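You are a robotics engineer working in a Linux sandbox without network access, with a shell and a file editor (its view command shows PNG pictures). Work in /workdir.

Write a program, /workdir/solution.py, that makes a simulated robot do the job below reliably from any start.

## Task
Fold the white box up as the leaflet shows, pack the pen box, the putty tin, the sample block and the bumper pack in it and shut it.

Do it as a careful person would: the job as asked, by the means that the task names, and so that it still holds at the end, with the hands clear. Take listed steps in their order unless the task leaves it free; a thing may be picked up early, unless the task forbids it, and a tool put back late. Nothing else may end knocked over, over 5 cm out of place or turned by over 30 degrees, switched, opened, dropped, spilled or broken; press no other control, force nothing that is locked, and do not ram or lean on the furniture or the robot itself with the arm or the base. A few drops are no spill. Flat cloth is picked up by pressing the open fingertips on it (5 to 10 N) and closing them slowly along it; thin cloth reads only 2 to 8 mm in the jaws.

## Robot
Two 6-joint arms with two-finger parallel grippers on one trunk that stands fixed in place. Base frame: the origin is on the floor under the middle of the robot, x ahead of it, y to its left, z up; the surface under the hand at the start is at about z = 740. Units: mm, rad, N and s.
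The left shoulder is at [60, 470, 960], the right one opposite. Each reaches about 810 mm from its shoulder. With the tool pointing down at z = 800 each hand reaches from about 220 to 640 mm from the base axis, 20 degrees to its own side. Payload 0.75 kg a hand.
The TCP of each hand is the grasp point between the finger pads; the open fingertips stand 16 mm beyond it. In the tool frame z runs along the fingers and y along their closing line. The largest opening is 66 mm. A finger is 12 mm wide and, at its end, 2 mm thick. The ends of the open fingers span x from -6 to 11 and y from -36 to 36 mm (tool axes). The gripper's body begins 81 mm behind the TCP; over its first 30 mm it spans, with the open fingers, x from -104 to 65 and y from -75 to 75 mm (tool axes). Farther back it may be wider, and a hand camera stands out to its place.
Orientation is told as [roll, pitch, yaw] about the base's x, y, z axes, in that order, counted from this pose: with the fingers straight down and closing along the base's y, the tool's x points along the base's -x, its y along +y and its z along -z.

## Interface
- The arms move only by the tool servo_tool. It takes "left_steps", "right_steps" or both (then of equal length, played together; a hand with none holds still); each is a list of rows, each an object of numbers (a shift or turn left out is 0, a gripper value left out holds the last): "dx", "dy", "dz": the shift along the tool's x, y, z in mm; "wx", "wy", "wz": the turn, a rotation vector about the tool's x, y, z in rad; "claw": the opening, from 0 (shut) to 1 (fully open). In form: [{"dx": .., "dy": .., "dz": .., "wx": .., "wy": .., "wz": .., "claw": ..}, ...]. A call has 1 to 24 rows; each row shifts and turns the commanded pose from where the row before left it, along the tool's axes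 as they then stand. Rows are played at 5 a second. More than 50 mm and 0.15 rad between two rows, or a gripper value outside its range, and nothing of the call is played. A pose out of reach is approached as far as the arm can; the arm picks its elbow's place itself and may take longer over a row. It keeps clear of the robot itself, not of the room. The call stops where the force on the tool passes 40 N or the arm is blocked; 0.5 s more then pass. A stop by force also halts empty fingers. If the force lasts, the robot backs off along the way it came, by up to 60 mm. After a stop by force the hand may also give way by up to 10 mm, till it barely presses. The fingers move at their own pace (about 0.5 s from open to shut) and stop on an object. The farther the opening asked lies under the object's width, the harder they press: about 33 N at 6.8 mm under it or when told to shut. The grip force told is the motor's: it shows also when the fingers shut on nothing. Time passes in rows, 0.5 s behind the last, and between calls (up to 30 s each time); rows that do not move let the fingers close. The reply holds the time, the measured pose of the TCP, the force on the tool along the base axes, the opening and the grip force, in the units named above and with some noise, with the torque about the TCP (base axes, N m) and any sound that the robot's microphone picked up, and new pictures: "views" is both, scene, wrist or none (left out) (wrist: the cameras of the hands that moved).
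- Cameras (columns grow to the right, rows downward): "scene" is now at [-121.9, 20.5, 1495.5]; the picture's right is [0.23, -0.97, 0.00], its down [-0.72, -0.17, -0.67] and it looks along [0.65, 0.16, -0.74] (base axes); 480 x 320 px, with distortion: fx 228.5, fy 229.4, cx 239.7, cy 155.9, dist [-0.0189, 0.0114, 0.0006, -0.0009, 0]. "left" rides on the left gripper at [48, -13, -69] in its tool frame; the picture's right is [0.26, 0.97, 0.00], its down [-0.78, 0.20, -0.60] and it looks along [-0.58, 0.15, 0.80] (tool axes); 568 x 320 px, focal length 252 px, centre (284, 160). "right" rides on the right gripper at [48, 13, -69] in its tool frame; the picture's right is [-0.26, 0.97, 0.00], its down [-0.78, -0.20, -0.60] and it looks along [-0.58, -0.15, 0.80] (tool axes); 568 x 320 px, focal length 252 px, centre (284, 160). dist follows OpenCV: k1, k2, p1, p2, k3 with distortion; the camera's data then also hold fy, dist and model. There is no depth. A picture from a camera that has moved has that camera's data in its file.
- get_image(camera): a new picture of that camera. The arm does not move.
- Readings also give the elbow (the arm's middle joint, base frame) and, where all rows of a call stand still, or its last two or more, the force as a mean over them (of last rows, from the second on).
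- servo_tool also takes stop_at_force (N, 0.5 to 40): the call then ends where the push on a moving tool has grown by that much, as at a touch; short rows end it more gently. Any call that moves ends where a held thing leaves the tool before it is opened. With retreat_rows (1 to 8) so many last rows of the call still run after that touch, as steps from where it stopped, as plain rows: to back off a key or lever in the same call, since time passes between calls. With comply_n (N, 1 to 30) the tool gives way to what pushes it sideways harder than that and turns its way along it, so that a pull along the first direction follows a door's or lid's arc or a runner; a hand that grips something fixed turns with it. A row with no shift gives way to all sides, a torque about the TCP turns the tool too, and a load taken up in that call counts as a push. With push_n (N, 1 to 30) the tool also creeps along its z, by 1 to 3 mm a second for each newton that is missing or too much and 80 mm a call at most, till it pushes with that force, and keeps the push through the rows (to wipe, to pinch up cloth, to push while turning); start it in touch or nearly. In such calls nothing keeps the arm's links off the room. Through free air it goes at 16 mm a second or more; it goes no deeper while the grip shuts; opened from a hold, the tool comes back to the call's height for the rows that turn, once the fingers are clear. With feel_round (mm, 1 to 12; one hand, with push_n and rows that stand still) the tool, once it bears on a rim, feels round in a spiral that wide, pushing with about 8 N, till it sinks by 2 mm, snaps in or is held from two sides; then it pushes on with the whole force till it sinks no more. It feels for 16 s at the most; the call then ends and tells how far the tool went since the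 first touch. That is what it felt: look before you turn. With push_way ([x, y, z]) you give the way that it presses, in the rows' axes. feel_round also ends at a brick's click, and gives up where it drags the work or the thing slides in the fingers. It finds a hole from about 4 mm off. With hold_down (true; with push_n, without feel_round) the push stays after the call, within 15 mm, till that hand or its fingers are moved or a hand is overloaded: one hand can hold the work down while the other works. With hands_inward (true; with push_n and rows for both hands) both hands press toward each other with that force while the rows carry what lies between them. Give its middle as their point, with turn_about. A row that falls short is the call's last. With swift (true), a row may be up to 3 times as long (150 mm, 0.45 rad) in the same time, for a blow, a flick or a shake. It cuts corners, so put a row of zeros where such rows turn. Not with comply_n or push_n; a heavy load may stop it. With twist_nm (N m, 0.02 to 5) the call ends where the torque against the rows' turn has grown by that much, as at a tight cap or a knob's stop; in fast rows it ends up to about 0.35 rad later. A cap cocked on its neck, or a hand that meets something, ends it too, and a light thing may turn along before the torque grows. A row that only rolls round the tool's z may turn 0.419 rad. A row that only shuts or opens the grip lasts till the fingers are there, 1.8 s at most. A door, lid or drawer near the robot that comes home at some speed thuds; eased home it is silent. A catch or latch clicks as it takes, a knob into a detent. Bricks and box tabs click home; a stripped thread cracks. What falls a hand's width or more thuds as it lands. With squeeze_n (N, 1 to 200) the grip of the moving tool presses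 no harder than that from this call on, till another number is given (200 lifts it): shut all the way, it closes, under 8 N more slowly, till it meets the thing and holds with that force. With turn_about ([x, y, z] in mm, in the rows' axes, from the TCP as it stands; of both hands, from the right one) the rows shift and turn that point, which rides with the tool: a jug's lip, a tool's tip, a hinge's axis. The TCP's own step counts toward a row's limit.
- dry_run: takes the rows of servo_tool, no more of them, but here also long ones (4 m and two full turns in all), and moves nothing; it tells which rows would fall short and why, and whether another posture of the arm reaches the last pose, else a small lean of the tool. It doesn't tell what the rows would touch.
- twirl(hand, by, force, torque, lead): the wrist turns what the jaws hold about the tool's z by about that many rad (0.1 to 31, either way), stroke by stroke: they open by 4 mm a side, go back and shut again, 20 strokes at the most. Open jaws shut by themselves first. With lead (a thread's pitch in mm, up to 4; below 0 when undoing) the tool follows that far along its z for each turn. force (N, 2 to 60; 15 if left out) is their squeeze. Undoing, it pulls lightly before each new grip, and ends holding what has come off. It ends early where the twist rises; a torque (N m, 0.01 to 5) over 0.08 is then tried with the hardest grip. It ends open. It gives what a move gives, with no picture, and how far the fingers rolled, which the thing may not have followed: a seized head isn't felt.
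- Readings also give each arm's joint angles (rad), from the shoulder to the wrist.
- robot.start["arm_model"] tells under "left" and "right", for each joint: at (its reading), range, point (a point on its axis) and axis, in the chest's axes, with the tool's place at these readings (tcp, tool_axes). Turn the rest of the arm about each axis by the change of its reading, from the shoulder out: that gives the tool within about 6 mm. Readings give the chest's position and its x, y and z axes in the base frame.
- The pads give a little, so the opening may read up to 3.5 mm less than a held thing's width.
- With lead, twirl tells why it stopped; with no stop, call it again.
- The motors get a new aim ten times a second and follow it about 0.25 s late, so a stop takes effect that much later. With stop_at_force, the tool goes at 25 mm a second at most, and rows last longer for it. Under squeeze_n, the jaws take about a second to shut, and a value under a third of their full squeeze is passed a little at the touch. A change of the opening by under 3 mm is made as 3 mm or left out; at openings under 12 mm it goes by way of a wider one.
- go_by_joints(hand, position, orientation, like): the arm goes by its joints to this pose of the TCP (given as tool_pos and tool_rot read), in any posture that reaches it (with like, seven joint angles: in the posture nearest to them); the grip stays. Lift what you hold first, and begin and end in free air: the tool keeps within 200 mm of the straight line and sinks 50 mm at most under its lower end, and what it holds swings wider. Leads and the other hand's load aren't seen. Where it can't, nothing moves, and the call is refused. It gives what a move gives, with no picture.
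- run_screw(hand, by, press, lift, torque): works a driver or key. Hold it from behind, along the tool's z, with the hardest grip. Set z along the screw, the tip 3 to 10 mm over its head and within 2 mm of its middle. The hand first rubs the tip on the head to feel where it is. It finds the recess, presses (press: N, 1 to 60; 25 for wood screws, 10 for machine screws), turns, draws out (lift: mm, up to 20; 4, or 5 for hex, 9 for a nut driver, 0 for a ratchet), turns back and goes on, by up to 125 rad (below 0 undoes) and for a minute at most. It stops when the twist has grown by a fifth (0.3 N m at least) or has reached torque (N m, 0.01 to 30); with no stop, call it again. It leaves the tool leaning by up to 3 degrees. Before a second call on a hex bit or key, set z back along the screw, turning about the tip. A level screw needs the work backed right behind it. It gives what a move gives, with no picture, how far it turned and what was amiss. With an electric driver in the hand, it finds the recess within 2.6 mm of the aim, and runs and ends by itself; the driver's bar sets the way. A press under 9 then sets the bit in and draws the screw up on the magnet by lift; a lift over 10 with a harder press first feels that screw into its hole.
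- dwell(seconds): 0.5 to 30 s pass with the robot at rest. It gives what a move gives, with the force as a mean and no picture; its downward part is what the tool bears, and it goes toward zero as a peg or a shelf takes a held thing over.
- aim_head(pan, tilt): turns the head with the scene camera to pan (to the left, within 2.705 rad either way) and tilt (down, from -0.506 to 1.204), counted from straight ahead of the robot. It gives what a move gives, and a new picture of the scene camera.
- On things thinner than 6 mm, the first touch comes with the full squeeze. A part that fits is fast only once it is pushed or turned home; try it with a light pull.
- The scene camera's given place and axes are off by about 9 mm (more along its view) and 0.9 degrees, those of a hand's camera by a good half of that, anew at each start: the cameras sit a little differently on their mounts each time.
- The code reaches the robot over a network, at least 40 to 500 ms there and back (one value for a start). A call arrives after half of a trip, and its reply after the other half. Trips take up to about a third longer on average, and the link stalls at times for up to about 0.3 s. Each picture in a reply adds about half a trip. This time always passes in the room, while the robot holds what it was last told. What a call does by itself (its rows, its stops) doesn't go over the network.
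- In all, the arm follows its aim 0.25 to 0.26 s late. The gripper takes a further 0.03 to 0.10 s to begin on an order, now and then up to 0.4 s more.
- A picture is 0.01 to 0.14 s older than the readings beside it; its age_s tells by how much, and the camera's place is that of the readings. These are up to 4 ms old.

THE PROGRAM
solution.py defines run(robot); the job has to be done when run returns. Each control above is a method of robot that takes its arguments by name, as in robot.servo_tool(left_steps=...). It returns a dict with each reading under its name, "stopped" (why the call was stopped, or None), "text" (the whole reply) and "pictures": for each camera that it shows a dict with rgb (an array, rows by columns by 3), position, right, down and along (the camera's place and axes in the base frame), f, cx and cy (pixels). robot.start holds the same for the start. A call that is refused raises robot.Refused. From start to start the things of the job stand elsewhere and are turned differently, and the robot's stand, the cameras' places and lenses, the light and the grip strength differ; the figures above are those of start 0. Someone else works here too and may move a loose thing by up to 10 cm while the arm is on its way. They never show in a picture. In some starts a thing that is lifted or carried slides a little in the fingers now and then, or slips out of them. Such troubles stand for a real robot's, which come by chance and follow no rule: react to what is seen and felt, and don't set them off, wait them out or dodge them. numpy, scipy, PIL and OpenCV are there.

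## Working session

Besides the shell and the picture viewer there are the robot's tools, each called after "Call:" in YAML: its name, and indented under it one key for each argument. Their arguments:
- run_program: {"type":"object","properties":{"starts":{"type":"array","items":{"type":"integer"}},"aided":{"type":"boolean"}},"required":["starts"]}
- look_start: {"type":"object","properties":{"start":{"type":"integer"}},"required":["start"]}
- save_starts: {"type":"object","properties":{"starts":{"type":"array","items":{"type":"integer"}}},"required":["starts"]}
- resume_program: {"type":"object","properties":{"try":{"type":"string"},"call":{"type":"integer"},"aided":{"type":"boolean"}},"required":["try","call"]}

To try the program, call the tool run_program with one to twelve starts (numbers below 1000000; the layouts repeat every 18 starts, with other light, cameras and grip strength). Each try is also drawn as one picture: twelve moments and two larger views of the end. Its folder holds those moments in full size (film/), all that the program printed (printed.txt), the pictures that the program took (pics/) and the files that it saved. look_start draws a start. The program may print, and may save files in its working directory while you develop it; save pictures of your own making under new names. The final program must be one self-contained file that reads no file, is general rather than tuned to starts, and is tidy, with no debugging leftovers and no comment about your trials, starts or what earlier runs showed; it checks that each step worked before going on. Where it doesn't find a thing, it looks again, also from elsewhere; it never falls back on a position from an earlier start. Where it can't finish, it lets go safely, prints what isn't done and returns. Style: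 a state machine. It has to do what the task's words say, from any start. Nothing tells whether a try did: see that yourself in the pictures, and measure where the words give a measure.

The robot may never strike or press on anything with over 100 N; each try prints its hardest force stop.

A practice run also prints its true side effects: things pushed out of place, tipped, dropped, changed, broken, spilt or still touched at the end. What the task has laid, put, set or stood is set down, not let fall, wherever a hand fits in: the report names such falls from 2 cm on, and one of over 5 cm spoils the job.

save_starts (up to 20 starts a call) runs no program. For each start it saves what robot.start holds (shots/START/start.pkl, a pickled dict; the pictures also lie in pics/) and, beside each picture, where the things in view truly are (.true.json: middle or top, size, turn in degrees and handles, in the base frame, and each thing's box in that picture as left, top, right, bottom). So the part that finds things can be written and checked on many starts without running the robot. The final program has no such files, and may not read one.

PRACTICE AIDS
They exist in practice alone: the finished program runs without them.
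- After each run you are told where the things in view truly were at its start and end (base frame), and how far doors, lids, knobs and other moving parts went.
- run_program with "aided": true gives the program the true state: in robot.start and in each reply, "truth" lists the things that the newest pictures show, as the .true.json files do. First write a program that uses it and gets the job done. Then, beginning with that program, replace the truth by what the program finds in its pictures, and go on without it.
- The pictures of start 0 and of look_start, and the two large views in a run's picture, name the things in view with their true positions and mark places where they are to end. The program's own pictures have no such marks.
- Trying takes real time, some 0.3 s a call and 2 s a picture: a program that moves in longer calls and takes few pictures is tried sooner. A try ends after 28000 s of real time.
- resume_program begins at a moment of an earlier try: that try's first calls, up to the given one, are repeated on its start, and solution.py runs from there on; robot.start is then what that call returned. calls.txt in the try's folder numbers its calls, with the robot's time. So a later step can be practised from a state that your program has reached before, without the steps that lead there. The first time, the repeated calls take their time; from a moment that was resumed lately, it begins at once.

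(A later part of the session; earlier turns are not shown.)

```bash
cd /workdir && cat dev/harness.py dev/build.py dev/e.py dev/twist.py dev/anvil.py dev/roof.py dev/diag.py dev/off.py dev/show.py
```

```text
# ---- development harness
import pickle, base64, time, traceback
np.set_printoptions(precision=1,suppress=True,linewidth=200,legacy='1.25')
LOG=open('log.txt','w')
def note(*a): print(*a,file=LOG,flush=True)
TRUE={'left side':'side-','right side':'side+','left front ear':'front ear-','right front ear':'front ear+','left back ear':'back ear-','right back ear':'back ear+','front wall':'front','wall top':'rim','inner wall':'inner','back wall':'back','lid':'lid','left lid wing':'wing-','right lid wing':'wing+','lid flap':'flap'}
SHORT=lambda n:n.replace('front ear','fe').replace('back ear','be').replace('side','s').replace('wing','w')
class DEV: n=0; truth={}; fresh=set(); job=None; snaps={}; views=[]; said=''; quiet=False; rec=[]; tip={}
def tsum():
    d=DEV.truth
    s=' '.join(f"{SHORT(v)}={d['white box '+k]['now']:.0f}" for k,v in TRUE.items() if 'white box '+k in DEV.fresh and abs(d['white box '+k]['now'])>1.4)
    b=d.get('white box')
    s=('[%.0f %.0f %.0f y%.0f t%.0f] '%(*b['centre'],b['yaw'],b['tilt']) if b else '')+s
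    if s==DEV.said: return ''
    DEV.said=s; return s
def true_angles(): return {v:DEV.truth['white box '+k]['now'] for k,v in TRUE.items() if 'white box '+k in DEV.truth}
def pack(v):
    if isinstance(v,Arm): return ('@arm',v.name)
    if isinstance(v,dict): return {pack(k):pack(x) for k,x in v.items()}
    if isinstance(v,list): return [pack(x) for x in v]
    if isinstance(v,np.ndarray): return v.copy()
    if type(v).__name__ in('Pose','Box','Thing','Room'): return ('@obj',type(v).__name__,pack(v.__dict__))
    return v
def unpack(v,job):
    if isinstance(v,tuple) and len(v) and isinstance(v[0],str) and v[0]=='@arm': return job.rig.arms[v[1]]
    if isinstance(v,tuple) and len(v) and isinstance(v[0],str) and v[0]=='@obj':
        c=globals()[v[1]];o=c.__new__(c);o.__dict__.update(unpack(v[2],job));return o
    if isinstance(v,dict): return {unpack(k,job):unpack(x,job) for k,x in v.items()}
    if isinstance(v,list): return [unpack(x,job) for x in v]
    return v
def mark(name):
    job=DEV.job
    job.rig.call('dwell',seconds=0.5)
    s={'n':DEV.n,'job':pack({k:v for k,v in job.__dict__.items() if k!='rig'}),'arms':{h:pack({k:v for k,v in a.__dict__.items() if k!='rig'}) for h,a in job.rig.arms.items()},'truth':dict(DEV.truth)}
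    DEV.snaps[name]=s;pickle.dump(DEV.snaps,open('snaps.pkl','wb'));note('==== MARK',name,'call',DEV.n,'t',job.rig.reply['time'])
_call=Rig.call
def _logged(self,control,**kw):
    r=_call(self,control,**kw);DEV.n+=1
    if 'truth' in r:
        DEV.fresh={t['name'] for t in r['truth']};DEV.truth.update({t['name']:t for t in r['truth']})
    for h,a in self.arms.items():
        if h+'_steps' in kw: DEV.rec.append((DEV.n,h,nearest_posture(h,a.told,a.q),a.read_joints(),a.force(),np.array(r[h+'_wrist_torque']),a.q.copy(),a.joints(),a.lead.copy()))
    if DEV.quiet and not r['stopped']: return r
    extra=[l for l in r['text'].split('\n') if (l.split(':')[0] not in r or 'sound' in l or 'hear' in l) and 'mean' not in l]
    s=''
    for h,a in self.arms.items():
        if h+'_steps' in kw:
            m,w=a.pose(),a.aim();B=DEV.job.box.pose() if DEV.job.box else Pose()
            s+=f" {h[0].upper()}{len(kw[h+'_steps'])} {B.back(m(DEV.tip.get(h,fingertip()))).round(1)} e{((m(fingertip())-w(fingertip()))@B.R).round(1)} F{(a.force()@B.R).round().astype(int)} o{a.opening():.1f} g{r[h+'_grasp_force']:.0f}"
            if abs(a.joints()-a.q).max()>.15: s+=f' POSTURE{a.joints()} {a.q}'
    t=tsum()
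    if s or t or extra: note(DEV.n,' '.join((s or control).split()),(r['stopped'] or '')[:85],extra or '',t)
    return r
Rig.call=_logged
_view=Job.view
def _seen(self,arm=None):
    v=_view(self,arm)
    DEV.views.append({'n':DEV.n,'arm':arm and arm.name,'png':cv2.imencode('.png',v.rgb)[1],'cam':{'f':v.focal[0],'fy':v.focal[1],'cx':v.centre[0]+.5,'cy':v.centre[1]+.5,'dist':v.dist,'position':v.given.p,'along':v.given.R[:,2],'down':v.given.R[:,1]},'reply':{k:x for k,x in self.rig.reply.items() if k not in('pictures','truth','text')},'errors':{h:a.errors.copy() for h,a in self.rig.arms.items()},'head':self.head_errors.copy(),'box':pack(self.box),'truth':{k:DEV.truth[k] for k in DEV.fresh}})
    return v
Job.view=_seen
def true_place():
    A=[];Bp=[]
    for k,v in TRUE.items():
        t=DEV.truth.get('white box '+k)
        if t and 'white box '+k in DEV.fresh:
            A.append(Box(0,0,0,true_angles()).crease(v).p[:2]);Bp.append(t['pivot'][:2])
    b=DEV.truth['white box'];c=np.array(b['centre'][:2])
    if len(A)<4: return vec(*c,rad(b['yaw']))
    A=np.array(A+[(0,0)]);Bp=np.array(Bp+[c]);a,b=A-A.mean(0),Bp-Bp.mean(0)
    yaw=np.arctan2((a[:,0]*b[:,1]-a[:,1]*b[:,0]).sum(),(a*b).sum())
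    return vec(*(Bp.mean(0)-rot_z(yaw)[:2,:2]@A.mean(0)),yaw)
def true_locate(job,look=True):
    if look: job.view()
    P=Box(*true_place()).pose()
    if not hasattr(job,'gauge'): job.gauge=job.box.pose()@P.inverse()
    P=job.gauge@P;job.box=Box(*P.p[:2],np.arctan2(P.R[1,0],P.R[0,0]),true_angles())
def run(robot):
    job=DEV.job=Job(robot)
    s=SNAP and pickle.loads(base64.b64decode(SNAP))
    if s and robot.start.get('time',1)>0:
        job.__dict__.update(unpack(s['job'],job));DEV.n=s['n'];DEV.truth=s['truth']
        for h,a in job.rig.arms.items(): a.drive=s['arms'][h]['q'];a.__dict__.update(unpack(s['arms'][h],job))
    try: experiment(job)
    except Exception: note(traceback.format_exc()[-900:])
    pickle.dump(DEV.views,open('views.pkl','wb'));pickle.dump(DEV.rec,open('rec.pkl','wb'))
def planar(job,arm,name,along,lean,flip,tilt,u,z,opening=JAW,side=None):
    R=job.astride(name,lean,flip,-tilt)
    return tip_at(job.box.crease(name)((u,along,z)),R,fingertip(opening,flip if side is None else side))
# usage: build.py experiment.py [run_dir mark]
import sys,glob,pickle,base64
s=''.join(open(f).read() for f in sorted(glob.glob('/workdir/src/*.py')))
snap=None
if len(sys.argv)>2:
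    d=glob.glob('/workdir/runs/'+sys.argv[2]+'*')[0]
    m=pickle.load(open(d+'/snaps.pkl','rb'))[sys.argv[3]];snap=base64.b64encode(pickle.dumps(m));print('resume',d,'call',m['n'])
if len(sys.argv)>1: s+=open('/workdir/dev/harness.py').read()+f'\nSNAP={snap!r}\n'+open(sys.argv[1]).read()
compile(s,'solution.py','exec');open('/workdir/solution.py','w').write(s)
def pry(job,arm,name,width,along,end,bite,tilt=8):
    rig=job.rig;C=job.box.crease(name);inward=C.R[:,0]
    A=rad(end*np.linspace(0,1,9)**1.5)
    def stroke(lean,flip):
        Rm=job.astride(name,lean,flip,-tilt)
        tips=[vec(-width-8,along,-1.2)]+[rot_y(a)@(-width,along,-1.2) for a in A]
        return [tip_at(C(t),Rm,low_corner(Rm,JAW,flip)) for t in tips]
    opt=job.best(arm,stroke,itertools.product((0,)+LEANS,(1,-1)));P=stroke(*opt);DEV.tip[arm.name]=fingertip(JAW,opt[1])
    higher=job.touch_down(arm,P[0],1.0);P=[p.shifted(higher) for p in P]
    rig.follow(arm,[P[0],P[1],P[1]],[-2*UP,5*inward-2*UP,(bite+2)*inward-3*UP])
    met=arm.pose().p-P[1].p;note('met',met@C.R);P=[p.shifted(met) for p in P]
    rig.follow(arm,P[2:],[C.R@rot_y(a)@(bite,0,np.interp(deg(a),(0,12),(0,170))/width) for a in A[1:]])
    rig.call('dwell',seconds=3)
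    rig.follow(arm,[P[-2],P[-3],P[-3].shifted(-18*inward)],[0*UP]*3,step=12)
def sweep(job,arm,name,width,along,start,peak):
    rig=job.rig;C=job.box.crease(name)
    A=np.linspace(start,peak,9)
    def stroke(lean,flip):
        out=[]
        for a in A:
            t=np.interp(a,(20,90),(45,12));K=rot_y(rad(a))@(-width,along,-1.5)+16*vec(np.sin(rad(t+5)),0,-np.cos(rad(t+5)))
            out.append(planar(job,arm,name,along,lean,flip,t,K[0],max(K[2],2)))
        return [out[0].shifted(-30*C.R[:,0])]+out
    P=stroke(*job.best(arm,stroke,itertools.product((0,)+LEANS,(1,-1))))
    job.approach(arm,P[0],1.0)
    for p in P[1:]: rig.step(arm,p,most=2.5)
    rig.call('dwell',seconds=7)
    rig.follow(arm,[P[-2],P[-3],P[-4],P[-5],P[-6],P[-6].shifted(-25*C.R[:,0]),P[-6].shifted(-25*C.R[:,0]+110*UP)],[0*UP]*7,step=16)
def experiment(job):
    rig,L,R=job.rig,job.left,job.right
    DEV.quiet=True;job.hold(R,0,-25,22);rig.press(R,27);true_locate(job)
    for n in ('back ear-','back ear+'):
        job.fold_ear(L,n,162);true_locate(job);note(tsum())
    mark('ears');DEV.quiet=False
    pry(job,L,'back',272.5,0,32,3.5);true_locate(job);note(DEV.truth['white box lid flap']['centre'])
    mark('pried')
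    sweep(job,L,'back',272.5,0,2,98);true_locate(job)
    mark('back')
def clamp(job,arm,name,along,force=20):
    rig=job.rig;C=job.box.crease(name)
    O=np.linspace(JAW,31,8)
    def stroke(lean,flip):
        Rm=job.astride(name,lean,flip,8)
        P=[tip_at(C((28,along,1.5)),Rm,low_corner(Rm,o,-flip)) for o in O]
        return P+[P[0].shifted(60*UP)]
    P=stroke(*job.best(arm,stroke,itertools.product([int(np.sign(-along))*a for a in (36,28,43,20)],(1,-1))))
    job.approach(arm,P[0],1.0,60*UP);rig.move(arm,push=-force*UP)
    rig.play({arm:arm.through(P[1:-1])},{arm:O[1:]/JAW})
    return P
def unclamp(job,arm,P):
    job.rig.play({arm:arm.through(P[-2::-1])},{arm:np.linspace(arm.claw,1,8)});job.leave(arm,65*UP)
def experiment(job):
    rig,L,R=job.rig,job.left,job.right
    C=job.box.crease('front');inward=C.R[:,0];flip=-1
    def at(lean,front,rim,r,tilt,opening,side,off=-1.5):
        F=job.box.folded({'front':front,'rim':rim}).frames()['rim']
        return tip_at(F((0,-145.6-r,off)),job.astride('front',lean,flip,-tilt),fingertip(opening,side))
    rig.move(R,R.aim().shifted(8*UP),push=1.5*inward+1.5*UP)
    rig.move(R,at(0,15,7,37,42,66,flip,-6),at(0,25,8,20,45,66,flip,-6),at(0,32,8,1.5,45,66,flip,-2),step=10)
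    rig.step(R,at(0,32,8,1.5,45,66,flip,-2))
    O=np.linspace(66,0,9)[1:]
    rig.play({R:R.through([at(0,32,8,1.5,45,max(o,3),flip) for o in O]+[at(0,32,8,1.5,45,3,flip)]*2)},{R:list(O/JAW)+[0,0]},squeeze_n=200)
    DEV.tip['right']=fingertip()
    for f,a in [(26,30),(20,50),(14,70),(10,90),(8,105),(8,114)]:
        rig.step(R,at(0,f,a,1.5,85-f-a,0,0,0),most=4);note('   ',f,a,R.push@C.R)
    rig.call('dwell',seconds=7);job.view(L)
    for f,a in [(12,90),(18,65)]: rig.step(R,at(0,f,a,1.5,90-f-a,0,0,0),most=2)
    rig.play({R:[R.q]*3},{R:0.3},{R:0*UP});rig.shift(R,-65*R.aim().R[:,2]);true_locate(job);job.view(L)
    mark('hem')
def clamp(job,arm,name,along,force=20,end=28):
    rig=job.rig;C=job.box.crease(name)
    O=np.linspace(JAW,end,8)
    def stroke(lean,flip):
        Rm=job.astride(name,lean,flip,8)
        P=[tip_at(C((28,along,1.5)),Rm,low_corner(Rm,o,-flip)) for o in O]
        return P+[P[0].shifted(60*UP)]
    P=stroke(*job.best(arm,stroke,itertools.product([int(np.sign(-along))*a for a in (36,28,43,20)],(1,-1))))
    job.approach(arm,P[0],1.0,60*UP);rig.move(arm,push=-force*UP,squeeze_n=200)
    return P,lambda:rig.play({arm:arm.through(P[1:-1])},{arm:O[1:]/JAW},{arm:-(force+6)*UP})
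def unclamp(job,arm,P):
    job.rig.play({arm:arm.through(P[-2::-1])},{arm:np.linspace(arm.claw,1,8)},{arm:-12*UP});job.leave(arm,65*UP)
def poke_plan(job,arm,points,options,extra=()):
    def stroke(*option):
        Rm=leaning(arm.name,points[0],*rad(option))
        return [tip_at(p,Rm) for p in points]
    return stroke(*job.best(arm,stroke,options,0.0))
def push_side(job,arm,name):
    rig=job.rig;C=job.box.crease(name);along=60 if name=='side-' else -60
    pts=[C((u,along,38)) for u in (-42,-28,-20,-14,-9,-5)]
    P=poke_plan(job,arm,pts,itertools.product((20,30,10,40),(0,15,-15,30,-30),(0,45,-45,90)))
    job.approach(arm,P[0],0.0,30*UP)
    for p in P[1:]: rig.step(arm,p,most=4)
    rig.step(arm,P[-1],most=4);rig.call('dwell',seconds=3)
    rig.follow(arm,[P[2],P[2].shifted(35*UP)],[0*UP]*2,step=5)
def experiment(job):
    rig,L,R=job.rig,job.left,job.right
    flip=-1
    true_locate(job);DEV.quiet=True
    job.leave(L,70*UP);PL,close=clamp(job,L,'side-',60,24,end=26);true_locate(job,False);DEV.quiet=False
    rig.press(L,27);C=job.box.crease('front');inward=C.R[:,0]
    P=lambda u,z,t,o: planar(job,R,'front',30,np.interp(t,(-6,10,35),(-22,-10,-8)),flip,t,u,z,o)
    DEV.tip['right']=fingertip(66,flip)
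    rig.move(R,P(-72,75,35,66),claw=1.0);rig.move(R,P(-72,40,35,66),P(-62,2,35,66))
    for f in (12,25,40,55,68,78,85,89):
        t=np.interp(f,(40,90),(35,-6));K=rot_y(rad(f))@(-50,0,-1.5)+12*vec(np.sin(rad(t+5)),0,-np.cos(rad(t+5)))
        rig.step(R,P(K[0],max(K[2],1.5),t,66),1.0,6)
        if f==55: close();rig.press(L,29)
    rig.move(R,P(-2,9,-6,66),step=8);rig.move(R,push=R.push*(1,1,0)-24*UP)
    rig.play({R:[R.q]*5},{R:0.85},{R:inward-26*UP},squeeze_n=10)
    rig.press(R,27);mark('anvil')
    unclamp(job,L,PL);true_locate(job,False)
    push_side(job,L,'side+');true_locate(job,False)
    mark('both')
    roll(job)
def roll(job):
    rig,L,R=job.rig,job.left,job.right;C=job.box.crease('front')
    B=[50,65,80,95,110,125,140,155,168,178]
    F=[job.box.folded({'front':90,'rim':min(b,90),'inner':b-min(b,90)}).frames()['inner'] for b in B]
    Q=poke_plan(job,L,[f((55,-152.3-30,-4)) for f in F],itertools.product((40,45,50,35),(0,15,-15,30,-30),(0,45,-45,90,-90,135)))
    job.approach(L,Q[0],0.0,30*UP)
    for q,b in zip(Q[1:],B[1:]):
        rig.step(L,q,most=9);note('   ',b,L.push@C.R,R.opening())
        if norm(L.lag())>14: break
    mark('over')
    job.view(L);job.view(R)
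def experiment(job):
    rig,L,R=job.rig,job.left,job.right;C=job.box.crease('front');inward=C.R[:,0];flip=-1
    B=[48,65,85,105,125,140,152,162]
    F=[job.box.folded({'front':90,'rim':min(b,95),'inner':b-min(b,95)}).frames()['inner'] for b in B]
    pts=[f((60,-152.3-30,-4)) for f in F];Rm=leaning('left',pts[0],*rad((50,-20,-60)));Q=[tip_at(p,Rm) for p in pts]
    DEV.quiet=True;job.approach(L,Q[0],0.0,20*UP)
    for q,b in zip(Q[1:],B[1:]): DEV.quiet=b<150;rig.step(L,q,most=7)
    DEV.tip['right']=fingertip(0,0)
    def P(o):
        t=np.interp(o,(10,64),(0,6));Rm=job.astride('front',-22,flip,t)
        return tip_at(C((o-1.5,30,1.5)),Rm,low_corner(Rm,o,-flip))
    off=(R.aim().p-P(64).p)*(1,0,1);note(off)
    for O in ([58,52,46,40],[34,28,24,20]):
        rig.play({R:R.through([P(o).shifted(off) for o in O])},{R:np.array(O)/JAW},{R:R.push*UP},squeeze_n=200)
    mark('taken')
    job.leave(L,C.R@(25,0,45))
    for o in (16,13,10,6,0):
        rig.move(R,P(max(o,9.7)).shifted(off),claw=o/JAW,push=-10*UP)
    rig.call('dwell',seconds=1)
    mark('squeezed')
    rig.move(R,push=0*UP);rig.play({R:[R.q]*3},{R:0.5});job.leave(R,60*UP);job.view();job.view(L);job.view(R)
    mark('front')
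def clamp(job,arm,name,along,force=20,end=28):
    rig=job.rig;C=job.box.crease(name)
    O=np.linspace(JAW,end,8)
    def stroke(lean,flip):
        Rm=job.astride(name,lean,flip,8)
        P=[tip_at(C((28,along,1.5)),Rm,low_corner(Rm,o,-flip)) for o in O]
        return P+[P[0].shifted(60*UP)]
    P=stroke(*job.best(arm,stroke,itertools.product([int(np.sign(-along))*a for a in (36,28,43,20)],(1,-1))))
    job.approach(arm,P[0],1.0,60*UP);rig.move(arm,push=-force*UP,squeeze_n=200)
    rig.play({arm:arm.through(P[1:-1])},{arm:O[1:]/JAW},{arm:-(force+12)*UP})
    return P
def span(a,na,b,nb,flip,down):
    "finger flip on a, finger -flip on b"
    A,B=a,b
    for _ in range(4):
        y=flip*unit(A-B);o=min(norm(A-B),JAW);Rm=frame(down-y*(down@y),y)
        A=a-na*(na@Rm@(low_corner(Rm,o,flip,na)-fingertip(o,flip)));B=b-nb*(nb@Rm@(low_corner(Rm,o,-flip,nb)-fingertip(o,-flip)))
    return tip_at(B,Rm,fingertip(o,-flip)),o
def roof(job,x,f,b,r,off=0):
    rim=min(b,90);F=job.box.folded({'front':f,'rim':rim,'inner':b-rim}).frames()['inner']
    return F((x,-145.6-r,-1.5-off)),-F.R[:,2]
# f,b,r, side angle, A y
WAY=[(30,63,15,45,-112),(42,63,15,48,-102),(52,63,15,50,-93),(62,63,15,52,-82),(64,63,15,66,-78),(64,63,15,78,-77),(64,63,15,86,-76),(66,63,15,91,-75),(74,63,15,91,-72),(82,63,15,91,-70),(87,64,16,91,-68),(90,68,19,91,-66),(90,76,23,91,-66),(90,84,27,91,-66),(90,92,31,91,-66),(90,100,33,90,-66),(90,110,34,88,-66)]
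def corner(job,flip,ty):
    B=job.box.pose();out=[]
    for f,b,r,s,y in WAY:
        S=job.box.folded({'side-':s}).frames()['side-']
        a=S((-91.5-41/np.sin(rad(max(s,60))),y,-1.5))
        if s<60: a=B((-122,y,41))
        out.append(span(a,-S.R[:,2],*roof(job,-62,f,b,r),flip,B.R@vec(0,np.sin(rad(ty)),-np.cos(rad(ty)))))
    return out
def experiment(job):
    rig,L,R=job.rig,job.left,job.right
    flip=-1;DEV.quiet=True
    true_locate(job)
    C=job.box.crease('front');inward=C.R[:,0]
    P=lambda u,z,t,o: planar(job,R,'front',20,-8,flip,t,u,z,o)
    rig.move(R,P(-62,75,35,66),claw=1.0);rig.move(R,P(-60,2,35,66))
    S=[]
    for f in (12,25,40,55,68,74):
        t=np.interp(f,(40,90),(35,-6));K=rot_y(rad(f))@(-50,0,-1.5)+12*vec(np.sin(rad(t+5)),0,-np.cos(rad(t+5)))
        S.append(P(K[0],max(K[2],1.5),t,66));rig.step(R,S[-1],1.0,6)
    rig.call('dwell',seconds=6);rig.follow(R,[S[3],S[2],S[2].shifted(-12*inward),S[2].shifted(-12*inward+70*UP)],[0*UP]*4,step=14)
    job.leave(L,70*UP);true_locate(job);clamp(job,L,'side+',-50);DEV.quiet=False;true_locate(job)
    mark('ready')
    roll(job)
def roll(job):
    rig,L,R=job.rig,job.left,job.right;B=job.box.pose()
    flip,ty=job.best(R,lambda *o:[p for p,_ in corner(job,*o)],itertools.product((1,-1),(0,10,-10)))
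    W=corner(job,flip,ty)
    job.approach(R,W[0][0],W[0][1]/JAW,50*UP)
    for (p,o),w in zip(W[1:],WAY[1:]):
        DEV.tip['right']=fingertip(o,-flip)
        rig.step(R,p,o/JAW,9);note('     ',w,round(o),R.push@B.R)
    mark('level');job.view(R);job.view()
# offline job from a snapshot: job=offline('064','hem')
import os,sys,glob,pickle
os.chdir('/tmp')
exec(''.join(open(f).read() for f in sorted(glob.glob('/workdir/src/*.py')))+open('/workdir/dev/harness.py').read())
def note(*a): print(*a)
class Fake:
    def __init__(s,r): s.start=r
def offline(run,name):
    d=sorted(glob.glob('/workdir/runs/'+run+'*'))[0]
    s=pickle.load(open(d+'/snaps.pkl','rb'))[name]
    job=Job(Fake(pickle.load(open('/workdir/shots/3/start.pkl','rb'))))
    job.__dict__.update(unpack(s['job'],job))
    for h,a in job.rig.arms.items(): a.__dict__.update(unpack(s['arms'][h],job))
    return job
# usage: show.py run(prefix or -) cols scale n1 n2 ... (call numbers; none = all)
from load import *
def rundir(a): return sorted(glob.glob('/workdir/runs/'+('' if a=='-' else a)+'*'))[-1 if a=='-' else 0]
def getviews(a): return pickle.load(open(rundir(a)+'/views.pkl','rb'))
def mkview(d):
    rig=Rig(FakeRobot(d['reply']))
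    for h,a in rig.arms.items(): a.errors=d['errors'][h];a.q=a.joints()
    v=View({**d['cam'],'rgb':cv2.imdecode(d['png'],1)},d['arm'] and rig.arms[d['arm']],d['head']);v.rig=rig;return v
def mkbox(d): b=d['box'][2];return Box(*b['place'],b['angles'])
def crop(v,d,im,k=1):
    if d['arm']: return np.ascontiguousarray(im[::-1,::-1])
    u=v.project(mkbox(d).pose()([0,50,50])).astype(int) if d['box'] else (240,160)
    x,y=np.clip(u[0]-95,0,290),np.clip(u[1]-60,0,210)
    return cv2.resize(im[y*k:(y+107)*k,x*k:(x+190)*k],(568,320),interpolation=cv2.INTER_CUBIC)
if __name__=='__main__':
    ns=list(map(int,sys.argv[4:]));ims=[]
    for d in getviews(sys.argv[1]):
        if ns and (d['n'] not in ns if ns[0]>0 else d['n']<-ns[0]): continue
        v=mkview(d);im=crop(v,d,v.rgb[...,::-1]);cv2.putText(im,f"{d['n']} {d['arm'] or ''}",(5,20),0,.7,(0,255,255),2);ims.append(im)
    grid(ims,int(sys.argv[2]),scale=float(sys.argv[3]))
```

```bash
cd /workdir && cat src/40_vision.py; sed -n '/^SNAP=/,$p' runs/050_start3/solution.py | tail -n +2
```

```text
# ---------------------------------------------------------------- seeing

ARM_ERRORS = vec(.012, .012, .012, .035, .02, .05, .005, .008, 5, 4, 5, .007, .007, .007)
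HEAD_ERRORS = vec(6, 6, 9, .012, .012, .012)


def camera_mount(hand):
    s = -SIDE[hand]
    return Pose((47.9, 12.8 * s, -69), frame(vec(-0.5767, -0.1527 * s, 0.8025), vec(-0.7759, -0.2052 * s, -0.5966)))


def nudge(errors):
    return Pose(errors[:3], turn(errors[3:]))


class View:
    """A picture with its camera; arm is None for the scene camera."""

    def __init__(self, picture, arm, head_errors):
        self.arm, self.rgb = arm, np.asarray(picture["rgb"], np.uint8)
        self.focal = vec(picture["f"], picture.get("fy", picture["f"]))
        self.centre = vec(picture["cx"], picture["cy"]) - 0.5
        self.dist = picture.get("dist")
        self.given = Pose(picture["position"], frame(np.array(picture["along"]), np.array(picture["down"])))
        if arm:
            self.q, self.opening = arm.read_joints(), max(arm.opening(), 0.0)
        self.camera = self.true_camera(arm.errors if arm else head_errors)
        smooth = cv2.GaussianBlur(self.rgb.astype(np.float32), (0, 0), 0.8 if arm else 0.5)
        self.blue, self.value = np.ascontiguousarray(smooth[..., 2]), smooth.max(2)
        self.paleness = smooth[..., 2] / (smooth[..., 0] + 1)
        self.bright = np.percentile(self.value, 95)
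        size = 5 if arm else 2
        dark = cv2.morphologyEx(np.uint8(self.value < (0.33 if arm else 0.5) * self.bright), cv2.MORPH_OPEN,
                                np.ones((size + 1, size + 1)))
        self.hidden = cv2.dilate(dark, np.ones((2 * size + 1, 2 * size + 1)))

    def true_mount(self, errors):
        return camera_mount(self.arm.name) @ nudge(errors[8:])

    def true_camera(self, errors):
        if not self.arm:
            return self.given @ nudge(errors)
        return forward(self.arm.name, self.q + self.arm.offsets(self.q, errors)) @ self.true_mount(errors)

    def project(self, points, camera=None):
        local = (camera or self.camera).back(points)
        xy = local[..., :2] / np.maximum(local[..., 2:], 1.0)
        if self.dist is not None:
            k1, k2, p1, p2 = self.dist[:4]
            r2 = np.minimum((xy ** 2).sum(-1, keepdims=True), 4.0)
            xy = (xy * (1 + k1 * r2 + k2 * r2 ** 2) + 2 * xy.prod(-1, keepdims=True) * (p1, p2)
                  + (r2 + 2 * xy ** 2) * (p2, p1))
        return xy * self.focal + self.centre


def sample(image, pixels, outside=0):
    pixels = np.clip(pixels, -1e4, 1e4).astype(np.float32)
    flat = pixels.ndim == 2
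    pixels = pixels[None] if flat else pixels
    found = cv2.remap(image, pixels[..., 0], pixels[..., 1], cv2.INTER_LINEAR, borderValue=outside)
    return found[0] if flat else found


def find_steps(image, hidden, pixels, normals, reach, least):
    """Along each normal, where the picture darkens most: whether there is such a step, and its pixel."""
    offsets = np.arange(-reach - 2, reach + 3)
    lines = pixels[:, None] + normals[:, None] * offsets[:, None]
    profile = sample(image, lines)
    blind = sample(hidden, lines, 255) > 0
    blind = blind[:, :-2] | blind[:, 2:]
    fall = profile[:, :-2] - profile[:, 2:]
    k = np.argmax((fall * ~blind * (1 - 0.3 * (offsets[1:-1] / reach) ** 2))[:, 1:-1], 1) + 1
    rows = np.arange(len(k))
    a, b, c = fall[rows, k - 1], fall[rows, k], fall[rows, k + 1]
    shift = offsets[k + 1] + np.clip(0.5 * (a - c) / (a - 2 * b + c - 1e-6), -1, 1)
    found = (b > least) & (b >= a) & (b >= c) & ~blind[rows, k] & ~blind[:, reach + 1]
    return found, pixels + normals * shift[:, None]


def solve(blocks, x, prior, spread, scale, rounds=3):
    """Robust Gauss-Newton. Each block is (indices of the unknowns that it depends on, function of x)."""
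    x = x.copy()
    for _ in range(rounds):
        H, g = np.diag(spread ** -2.0), (x - prior) / spread ** 2
        for indices, misses in blocks:
            r = misses(x)
            if not len(r):
                continue
            J = np.empty((len(r), len(indices)))
            for column, i in enumerate(indices):
                moved = x.copy()
                moved[i] += spread[i] * 1e-3
                J[:, column] = (misses(moved) - r) / (spread[i] * 1e-3)
            weight = 0.15 / (scale ** 2 + r ** 2)
            H[np.ix_(indices, indices)] += J.T @ (J * weight[:, None])
            g[indices] += J.T @ (r * weight)
        x -= np.linalg.solve(H, g)
    return x, np.sqrt(np.diag(np.linalg.inv(H)))


def table_map(view, height, cell):
    """The picture laid out on a level plane, with each cell's place."""
    x, y = np.meshgrid(np.arange(0, 900, cell), np.arange(-750, 750, cell), indexing="ij")
    places = np.dstack([x, y, np.full(x.shape, height)]).astype(float)
    return sample(view.rgb, view.project(places)).astype(np.float32), places


def find_blank(view):
    """The flat blank in a picture of the scene, or None."""
    cell = 5
    colour, places = table_map(view, CARD, cell)
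    paleness = colour[..., 2] / (colour[..., 0] + 1)
    middle = (abs(places[..., 0] - 450) < 220) & (abs(places[..., 1]) < 420)
    white_level = np.percentile(colour[middle, 2], 95)
    lit = colour[..., 0] > 0.6 * white_level
    split = cv2.threshold(np.uint8(np.clip(paleness[middle & lit] * 200, 0, 255)), 0, 1, cv2.THRESH_OTSU)[0] / 200
    white = np.float32((paleness > split) & (colour[..., 2] > 0.78 * white_level))
    wood = np.float32(lit & (paleness <= split))
    half, best = 70, (0.0, None)
    pad = lambda image: np.pad(image, half)
    for yaw in rad(np.arange(-180, 180, 3)):
        shape = np.zeros((2 * half + 1, 2 * half + 1), np.float32)
        for _, _, _, outline in PANELS.values():
            corners = ((outline - (0, 85, 0)) @ rot_z(yaw).T)[:, 1::-1] / cell + half
            cv2.fillConvexPoly(shape, np.int32(corners * 16), 1.0, shift=4)
        border = cv2.dilate(shape, np.ones((7, 7))) - shape
        score = (cv2.matchTemplate(pad(white - 2 * wood), shape, cv2.TM_CCORR)
                 - 2 * cv2.matchTemplate(pad(white), border, cv2.TM_CCORR)) / shape.sum()
        at = np.unravel_index(score.argmax(), score.shape)
        if score[at] > best[0]:
            best = (score[at], Box(*(places[at] - rot_z(yaw) @ (0, 85, 0))[:2], yaw))
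    return best[1] if best[0] > 0.35 else None


def edge_pixels(view, frames, camera=None):
    """The cut edges in a picture: pixels, outward normals, and how many pixels a millimetre of card covers."""
    pixels = view.project(placed(frames), camera)
    normals = unit(view.project(placed(frames, EDGE_POINT + EDGE_ALONG), camera) - pixels)[:, ::-1] * (1, -1)
    outward = view.project(placed(frames, EDGE_POINT + np.cross(EDGE_ALONG, UP)), camera) - pixels
    gain = (outward * normals).sum(1)
    return pixels, normals * np.sign(gain)[:, None], abs(gain)


def finger_edges(hand, opening):
    """Points on the fingers' outline as the hand's camera sees it, and the outline's direction there."""
    corners = np.array([(17.25, 18.22, -25), (8.85, 0.66, 15.9), (8.85, -0.11, 15.9), (-1.31, -0.11, 15.9),
                        (-15.5, 3.7, -25)]) + (0, opening / 2, 0)
    points, along = [], []
    for s in (1, -1):
        for a, b, count in [(0, 1, 14), (2, 3, 6), (3, 4, 14)][:3 if opening > 40 else 1]:
            a, b = corners[a] * (1, s, 1), corners[b] * (1, s, 1)
            points += list(np.linspace(a, b, count + 2)[1:-1])
            along += [s * unit(b - a)] * count
    return np.array(points), np.array(along)


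def calibrate(views, arms, box):
    """Fit the arms' and the cameras' errors and the flat blank's place to pictures of the blank and the fingers.

    Returns the scene camera's errors and the median miss in pixels."""
    spread = np.concatenate([(30, 30, 0.1), HEAD_ERRORS] + [ARM_ERRORS] * len(arms))
    prior = np.concatenate([box.place, np.zeros(len(spread) - 3)])
    share = {None: np.arange(3, 9), **{arm: 9 + 14 * i + np.arange(14) for i, arm in enumerate(arms)}}

    def blank_block(view, x, reach):
        own = share[view.arm]
        camera, frames = view.true_camera(x[own]), Box(*x[:3]).frames()
        pixels, normals, gain = edge_pixels(view, frames, camera)
        found, seen = find_steps(view.blue, view.hidden, pixels, normals, reach, 0.08 * view.bright)
        found &= (gain * EDGE_FREE > 4) & (camera.back(placed(frames))[:, 2] > 20)
        flat, normals, seen = EDGE_POINT[found] + 0.8 * UP, normals[found], seen[found]
        return np.r_[0:3, own], lambda x: (
            (view.project(Box(*x[:3]).pose()(flat), view.true_camera(x[own])) - seen) * normals).sum(1)

    def finger_block(view, x, reach):
        own = share[view.arm]
        points, along = finger_edges(view.arm.name, view.opening)
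        pixels = view.project(points, view.true_mount(x[own]))
        normals = unit(view.project(points + along, view.true_mount(x[own])) - pixels)[:, ::-1] * (1, -1)
        shade = np.minimum(view.value, (0.45 if reach > 4 else 1.0) * view.bright).astype(np.float32)
        found, seen = find_steps(shade, np.zeros_like(view.hidden), pixels, normals, reach, 0.08 * view.bright)
        points, normals, seen = points[found], normals[found], seen[found]
        return own[8:], lambda x: 0.5 * ((view.project(points, view.true_mount(x[own])) - seen) * normals).sum(1)

    x = prior.copy()
    for reach in (6, 4, 3):
        x, _ = solve([blank_block(view, x, reach) for view in views if not view.arm], x, prior, spread, reach / 4)
    for reach in (40, 32, 24, 16, 10, 6, 4):
        blanks = [blank_block(view, x, reach if view.arm else 3) for view in views]
        fingers = [finger_block(view, x, reach) for view in views if view.arm]
        x, _ = solve(blanks + fingers, x, prior, spread, reach / 6)
    box.place = x[:3]
    for arm in arms:
        arm.errors = x[share[arm]]
        arm.q = arm.joints()
    worst = max(np.median(abs(np.concatenate([misses(x) for view, (_, misses) in zip(views, blanks)
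                                              if view.arm is arm] + [[99.0]]))) for arm in arms)
    return x[3:9], worst
PATH=[(8,10,42,66),(11,22,35,66),(14,35,27,66),(17,48,18,66),(20,62,10,66),(25,75,10,60),(33,85,10,50),(45,90,10,40),(58,92,10,35),(70,95,10,30),(80,100,10,30),(85,110,10,30),(86,120,10,30),(86,130,10,30)]
def grip(job,arm,name,W,along,depth=16):
    rig=job.rig;C=job.box.crease(name);a=job.box.angles[name]
    def stroke(lean,flip):
        Rm=job.astride(name,lean,flip,a-90)
        return [tip_at(C(rot_y(rad(a))@(-W+d,along,0)),Rm) for d in (depth,-25)]
    P=stroke(*job.best(arm,stroke,itertools.product(LEANS,(1,-1)),30))
    job.approach(arm,P[0],0.45,P[1].p-P[0].p);rig.play({arm:[arm.q]*4},{arm:0.0})
    return P
def experiment(job):
    rig,L,R=job.rig,job.left,job.right;job.front_arm,job.lid_arm=R,L
    DEV.quiet=True;job.leave(L,70*UP);job.rest(R);true_locate(job)
    G=grip(job,L,'side-',49.5,-30);rig.shift(L,42*UP,step=8);job.view()
    note([DEV.truth['white box '+n]['centre'] for n in ('inner wall','lid') ])
    C=job.box.crease('front');inward=C.R[:,0];W=101.1
    def at(lean,flip,front,rim,inner,r,tilt,opening,side,off=-1.5):
        F=job.box.folded({'front':front,'rim':rim,'inner':inner}).frames()['inner']
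        return tip_at(F((0,-152.3-r,off)),job.astride('front',lean,flip,-tilt),fingertip(opening,side))
    def stroke(lean,flip):
        Rm=job.astride('front',lean,flip,-45)
        return [tip_at(C((u,0,-1.2)),Rm,low_corner(Rm,JAW,flip)) for u in (-W+9,-W-20)]+[at(lean,flip,f,b-min(b/2,10),min(b/2,10),32,t,o,flip,-1.5-max(0,85-t-f-b)*0.22) for f,b,t,o in PATH]
    lean,flip=opt=job.best(R,stroke,itertools.product((0,)+LEANS,(1,-1)));P=stroke(*opt)
    DEV.tip['right']=fingertip(JAW,flip)
    job.approach(R,P[1].shifted(3*UP),1.0);rig.move(R,P[0].shifted(3*UP),step=8);rig.move(R,P[0],push=-10*UP)
    rig.move(L,G[0].shifted(15*UP),step=8);rig.play({L:[L.q]*3},{L:0.45});rig.move(L,G[1].shifted(15*UP),step=12);job.view(R)
    job.hold(L,-10,70,22);true_locate(job)
    mark('wedged');DEV.quiet=False
    rig.move(R,P[0].shifted(8*UP),push=2*inward+UP)
    for p,w in zip(P[2:],PATH):
        DEV.tip['right']=fingertip(w[3],flip);rig.step(R,p,w[3]/JAW);note('   ',w,'push',R.push@C.R)
    DEV.views.clear();job.view(R);job.view(L)
    mark('over')
    job.leave(R,60*UP);job.view(R);true_locate(job);mark('free')
```

View /workdir/start0/pics/000_scene.png

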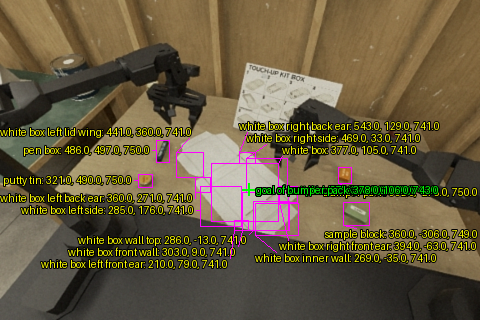

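```bash
cd /workdir && ls runs | tail -5; cat runs/077_start3/log.txt | tail -20; ls runs/076_start3 runs/076_start3/film
```

```text
073_start3
074_start3
075_start3
076_start3
077_start3
best right 1.0 (20, 10)
best left 0.88 (20, 15, 0)
[422 -43 741 y2 t0] s-=89 s+=89 front=89 rim=87 inner=92
Traceback (most recent call last):
  File "solution.py", line 1095, in run
    try: experiment(job)
         ~~~~~~~~~~^^^^^
  File "solution.py", line 1135, in experiment
    job.fold_ear(L,n,162);true_locate(job);note(tsum())
    ~~~~~~~~~~~~^^^^^^^^^
  File "solution.py", line 988, in fold_ear
    poses = stroke(*self.best(arm, stroke, options, 0.0))
                    ~~~~~~~~~^^^^^^^^^^^^^^^^^^^^^^^^^^^
  File "solution.py", line 894, in best
    raise Trouble(f"the {arm.name} hand has no room")
<run_path>.Trouble: the left hand has no room

runs/076_start3:
calls.txt
film
film.png
log.txt
pics
printed.txt
rec.pkl
snaps.pkl
solution.py
views.pkl

runs/076_start3/film:
00_433s.png
01_433s.png
02_457s.png
03_457s.png
04_457s.png
05_457s.png
06_478s.png
07_478s.png
08_478s.png
09_478s.png
10_491s.png
11_491s.png
```

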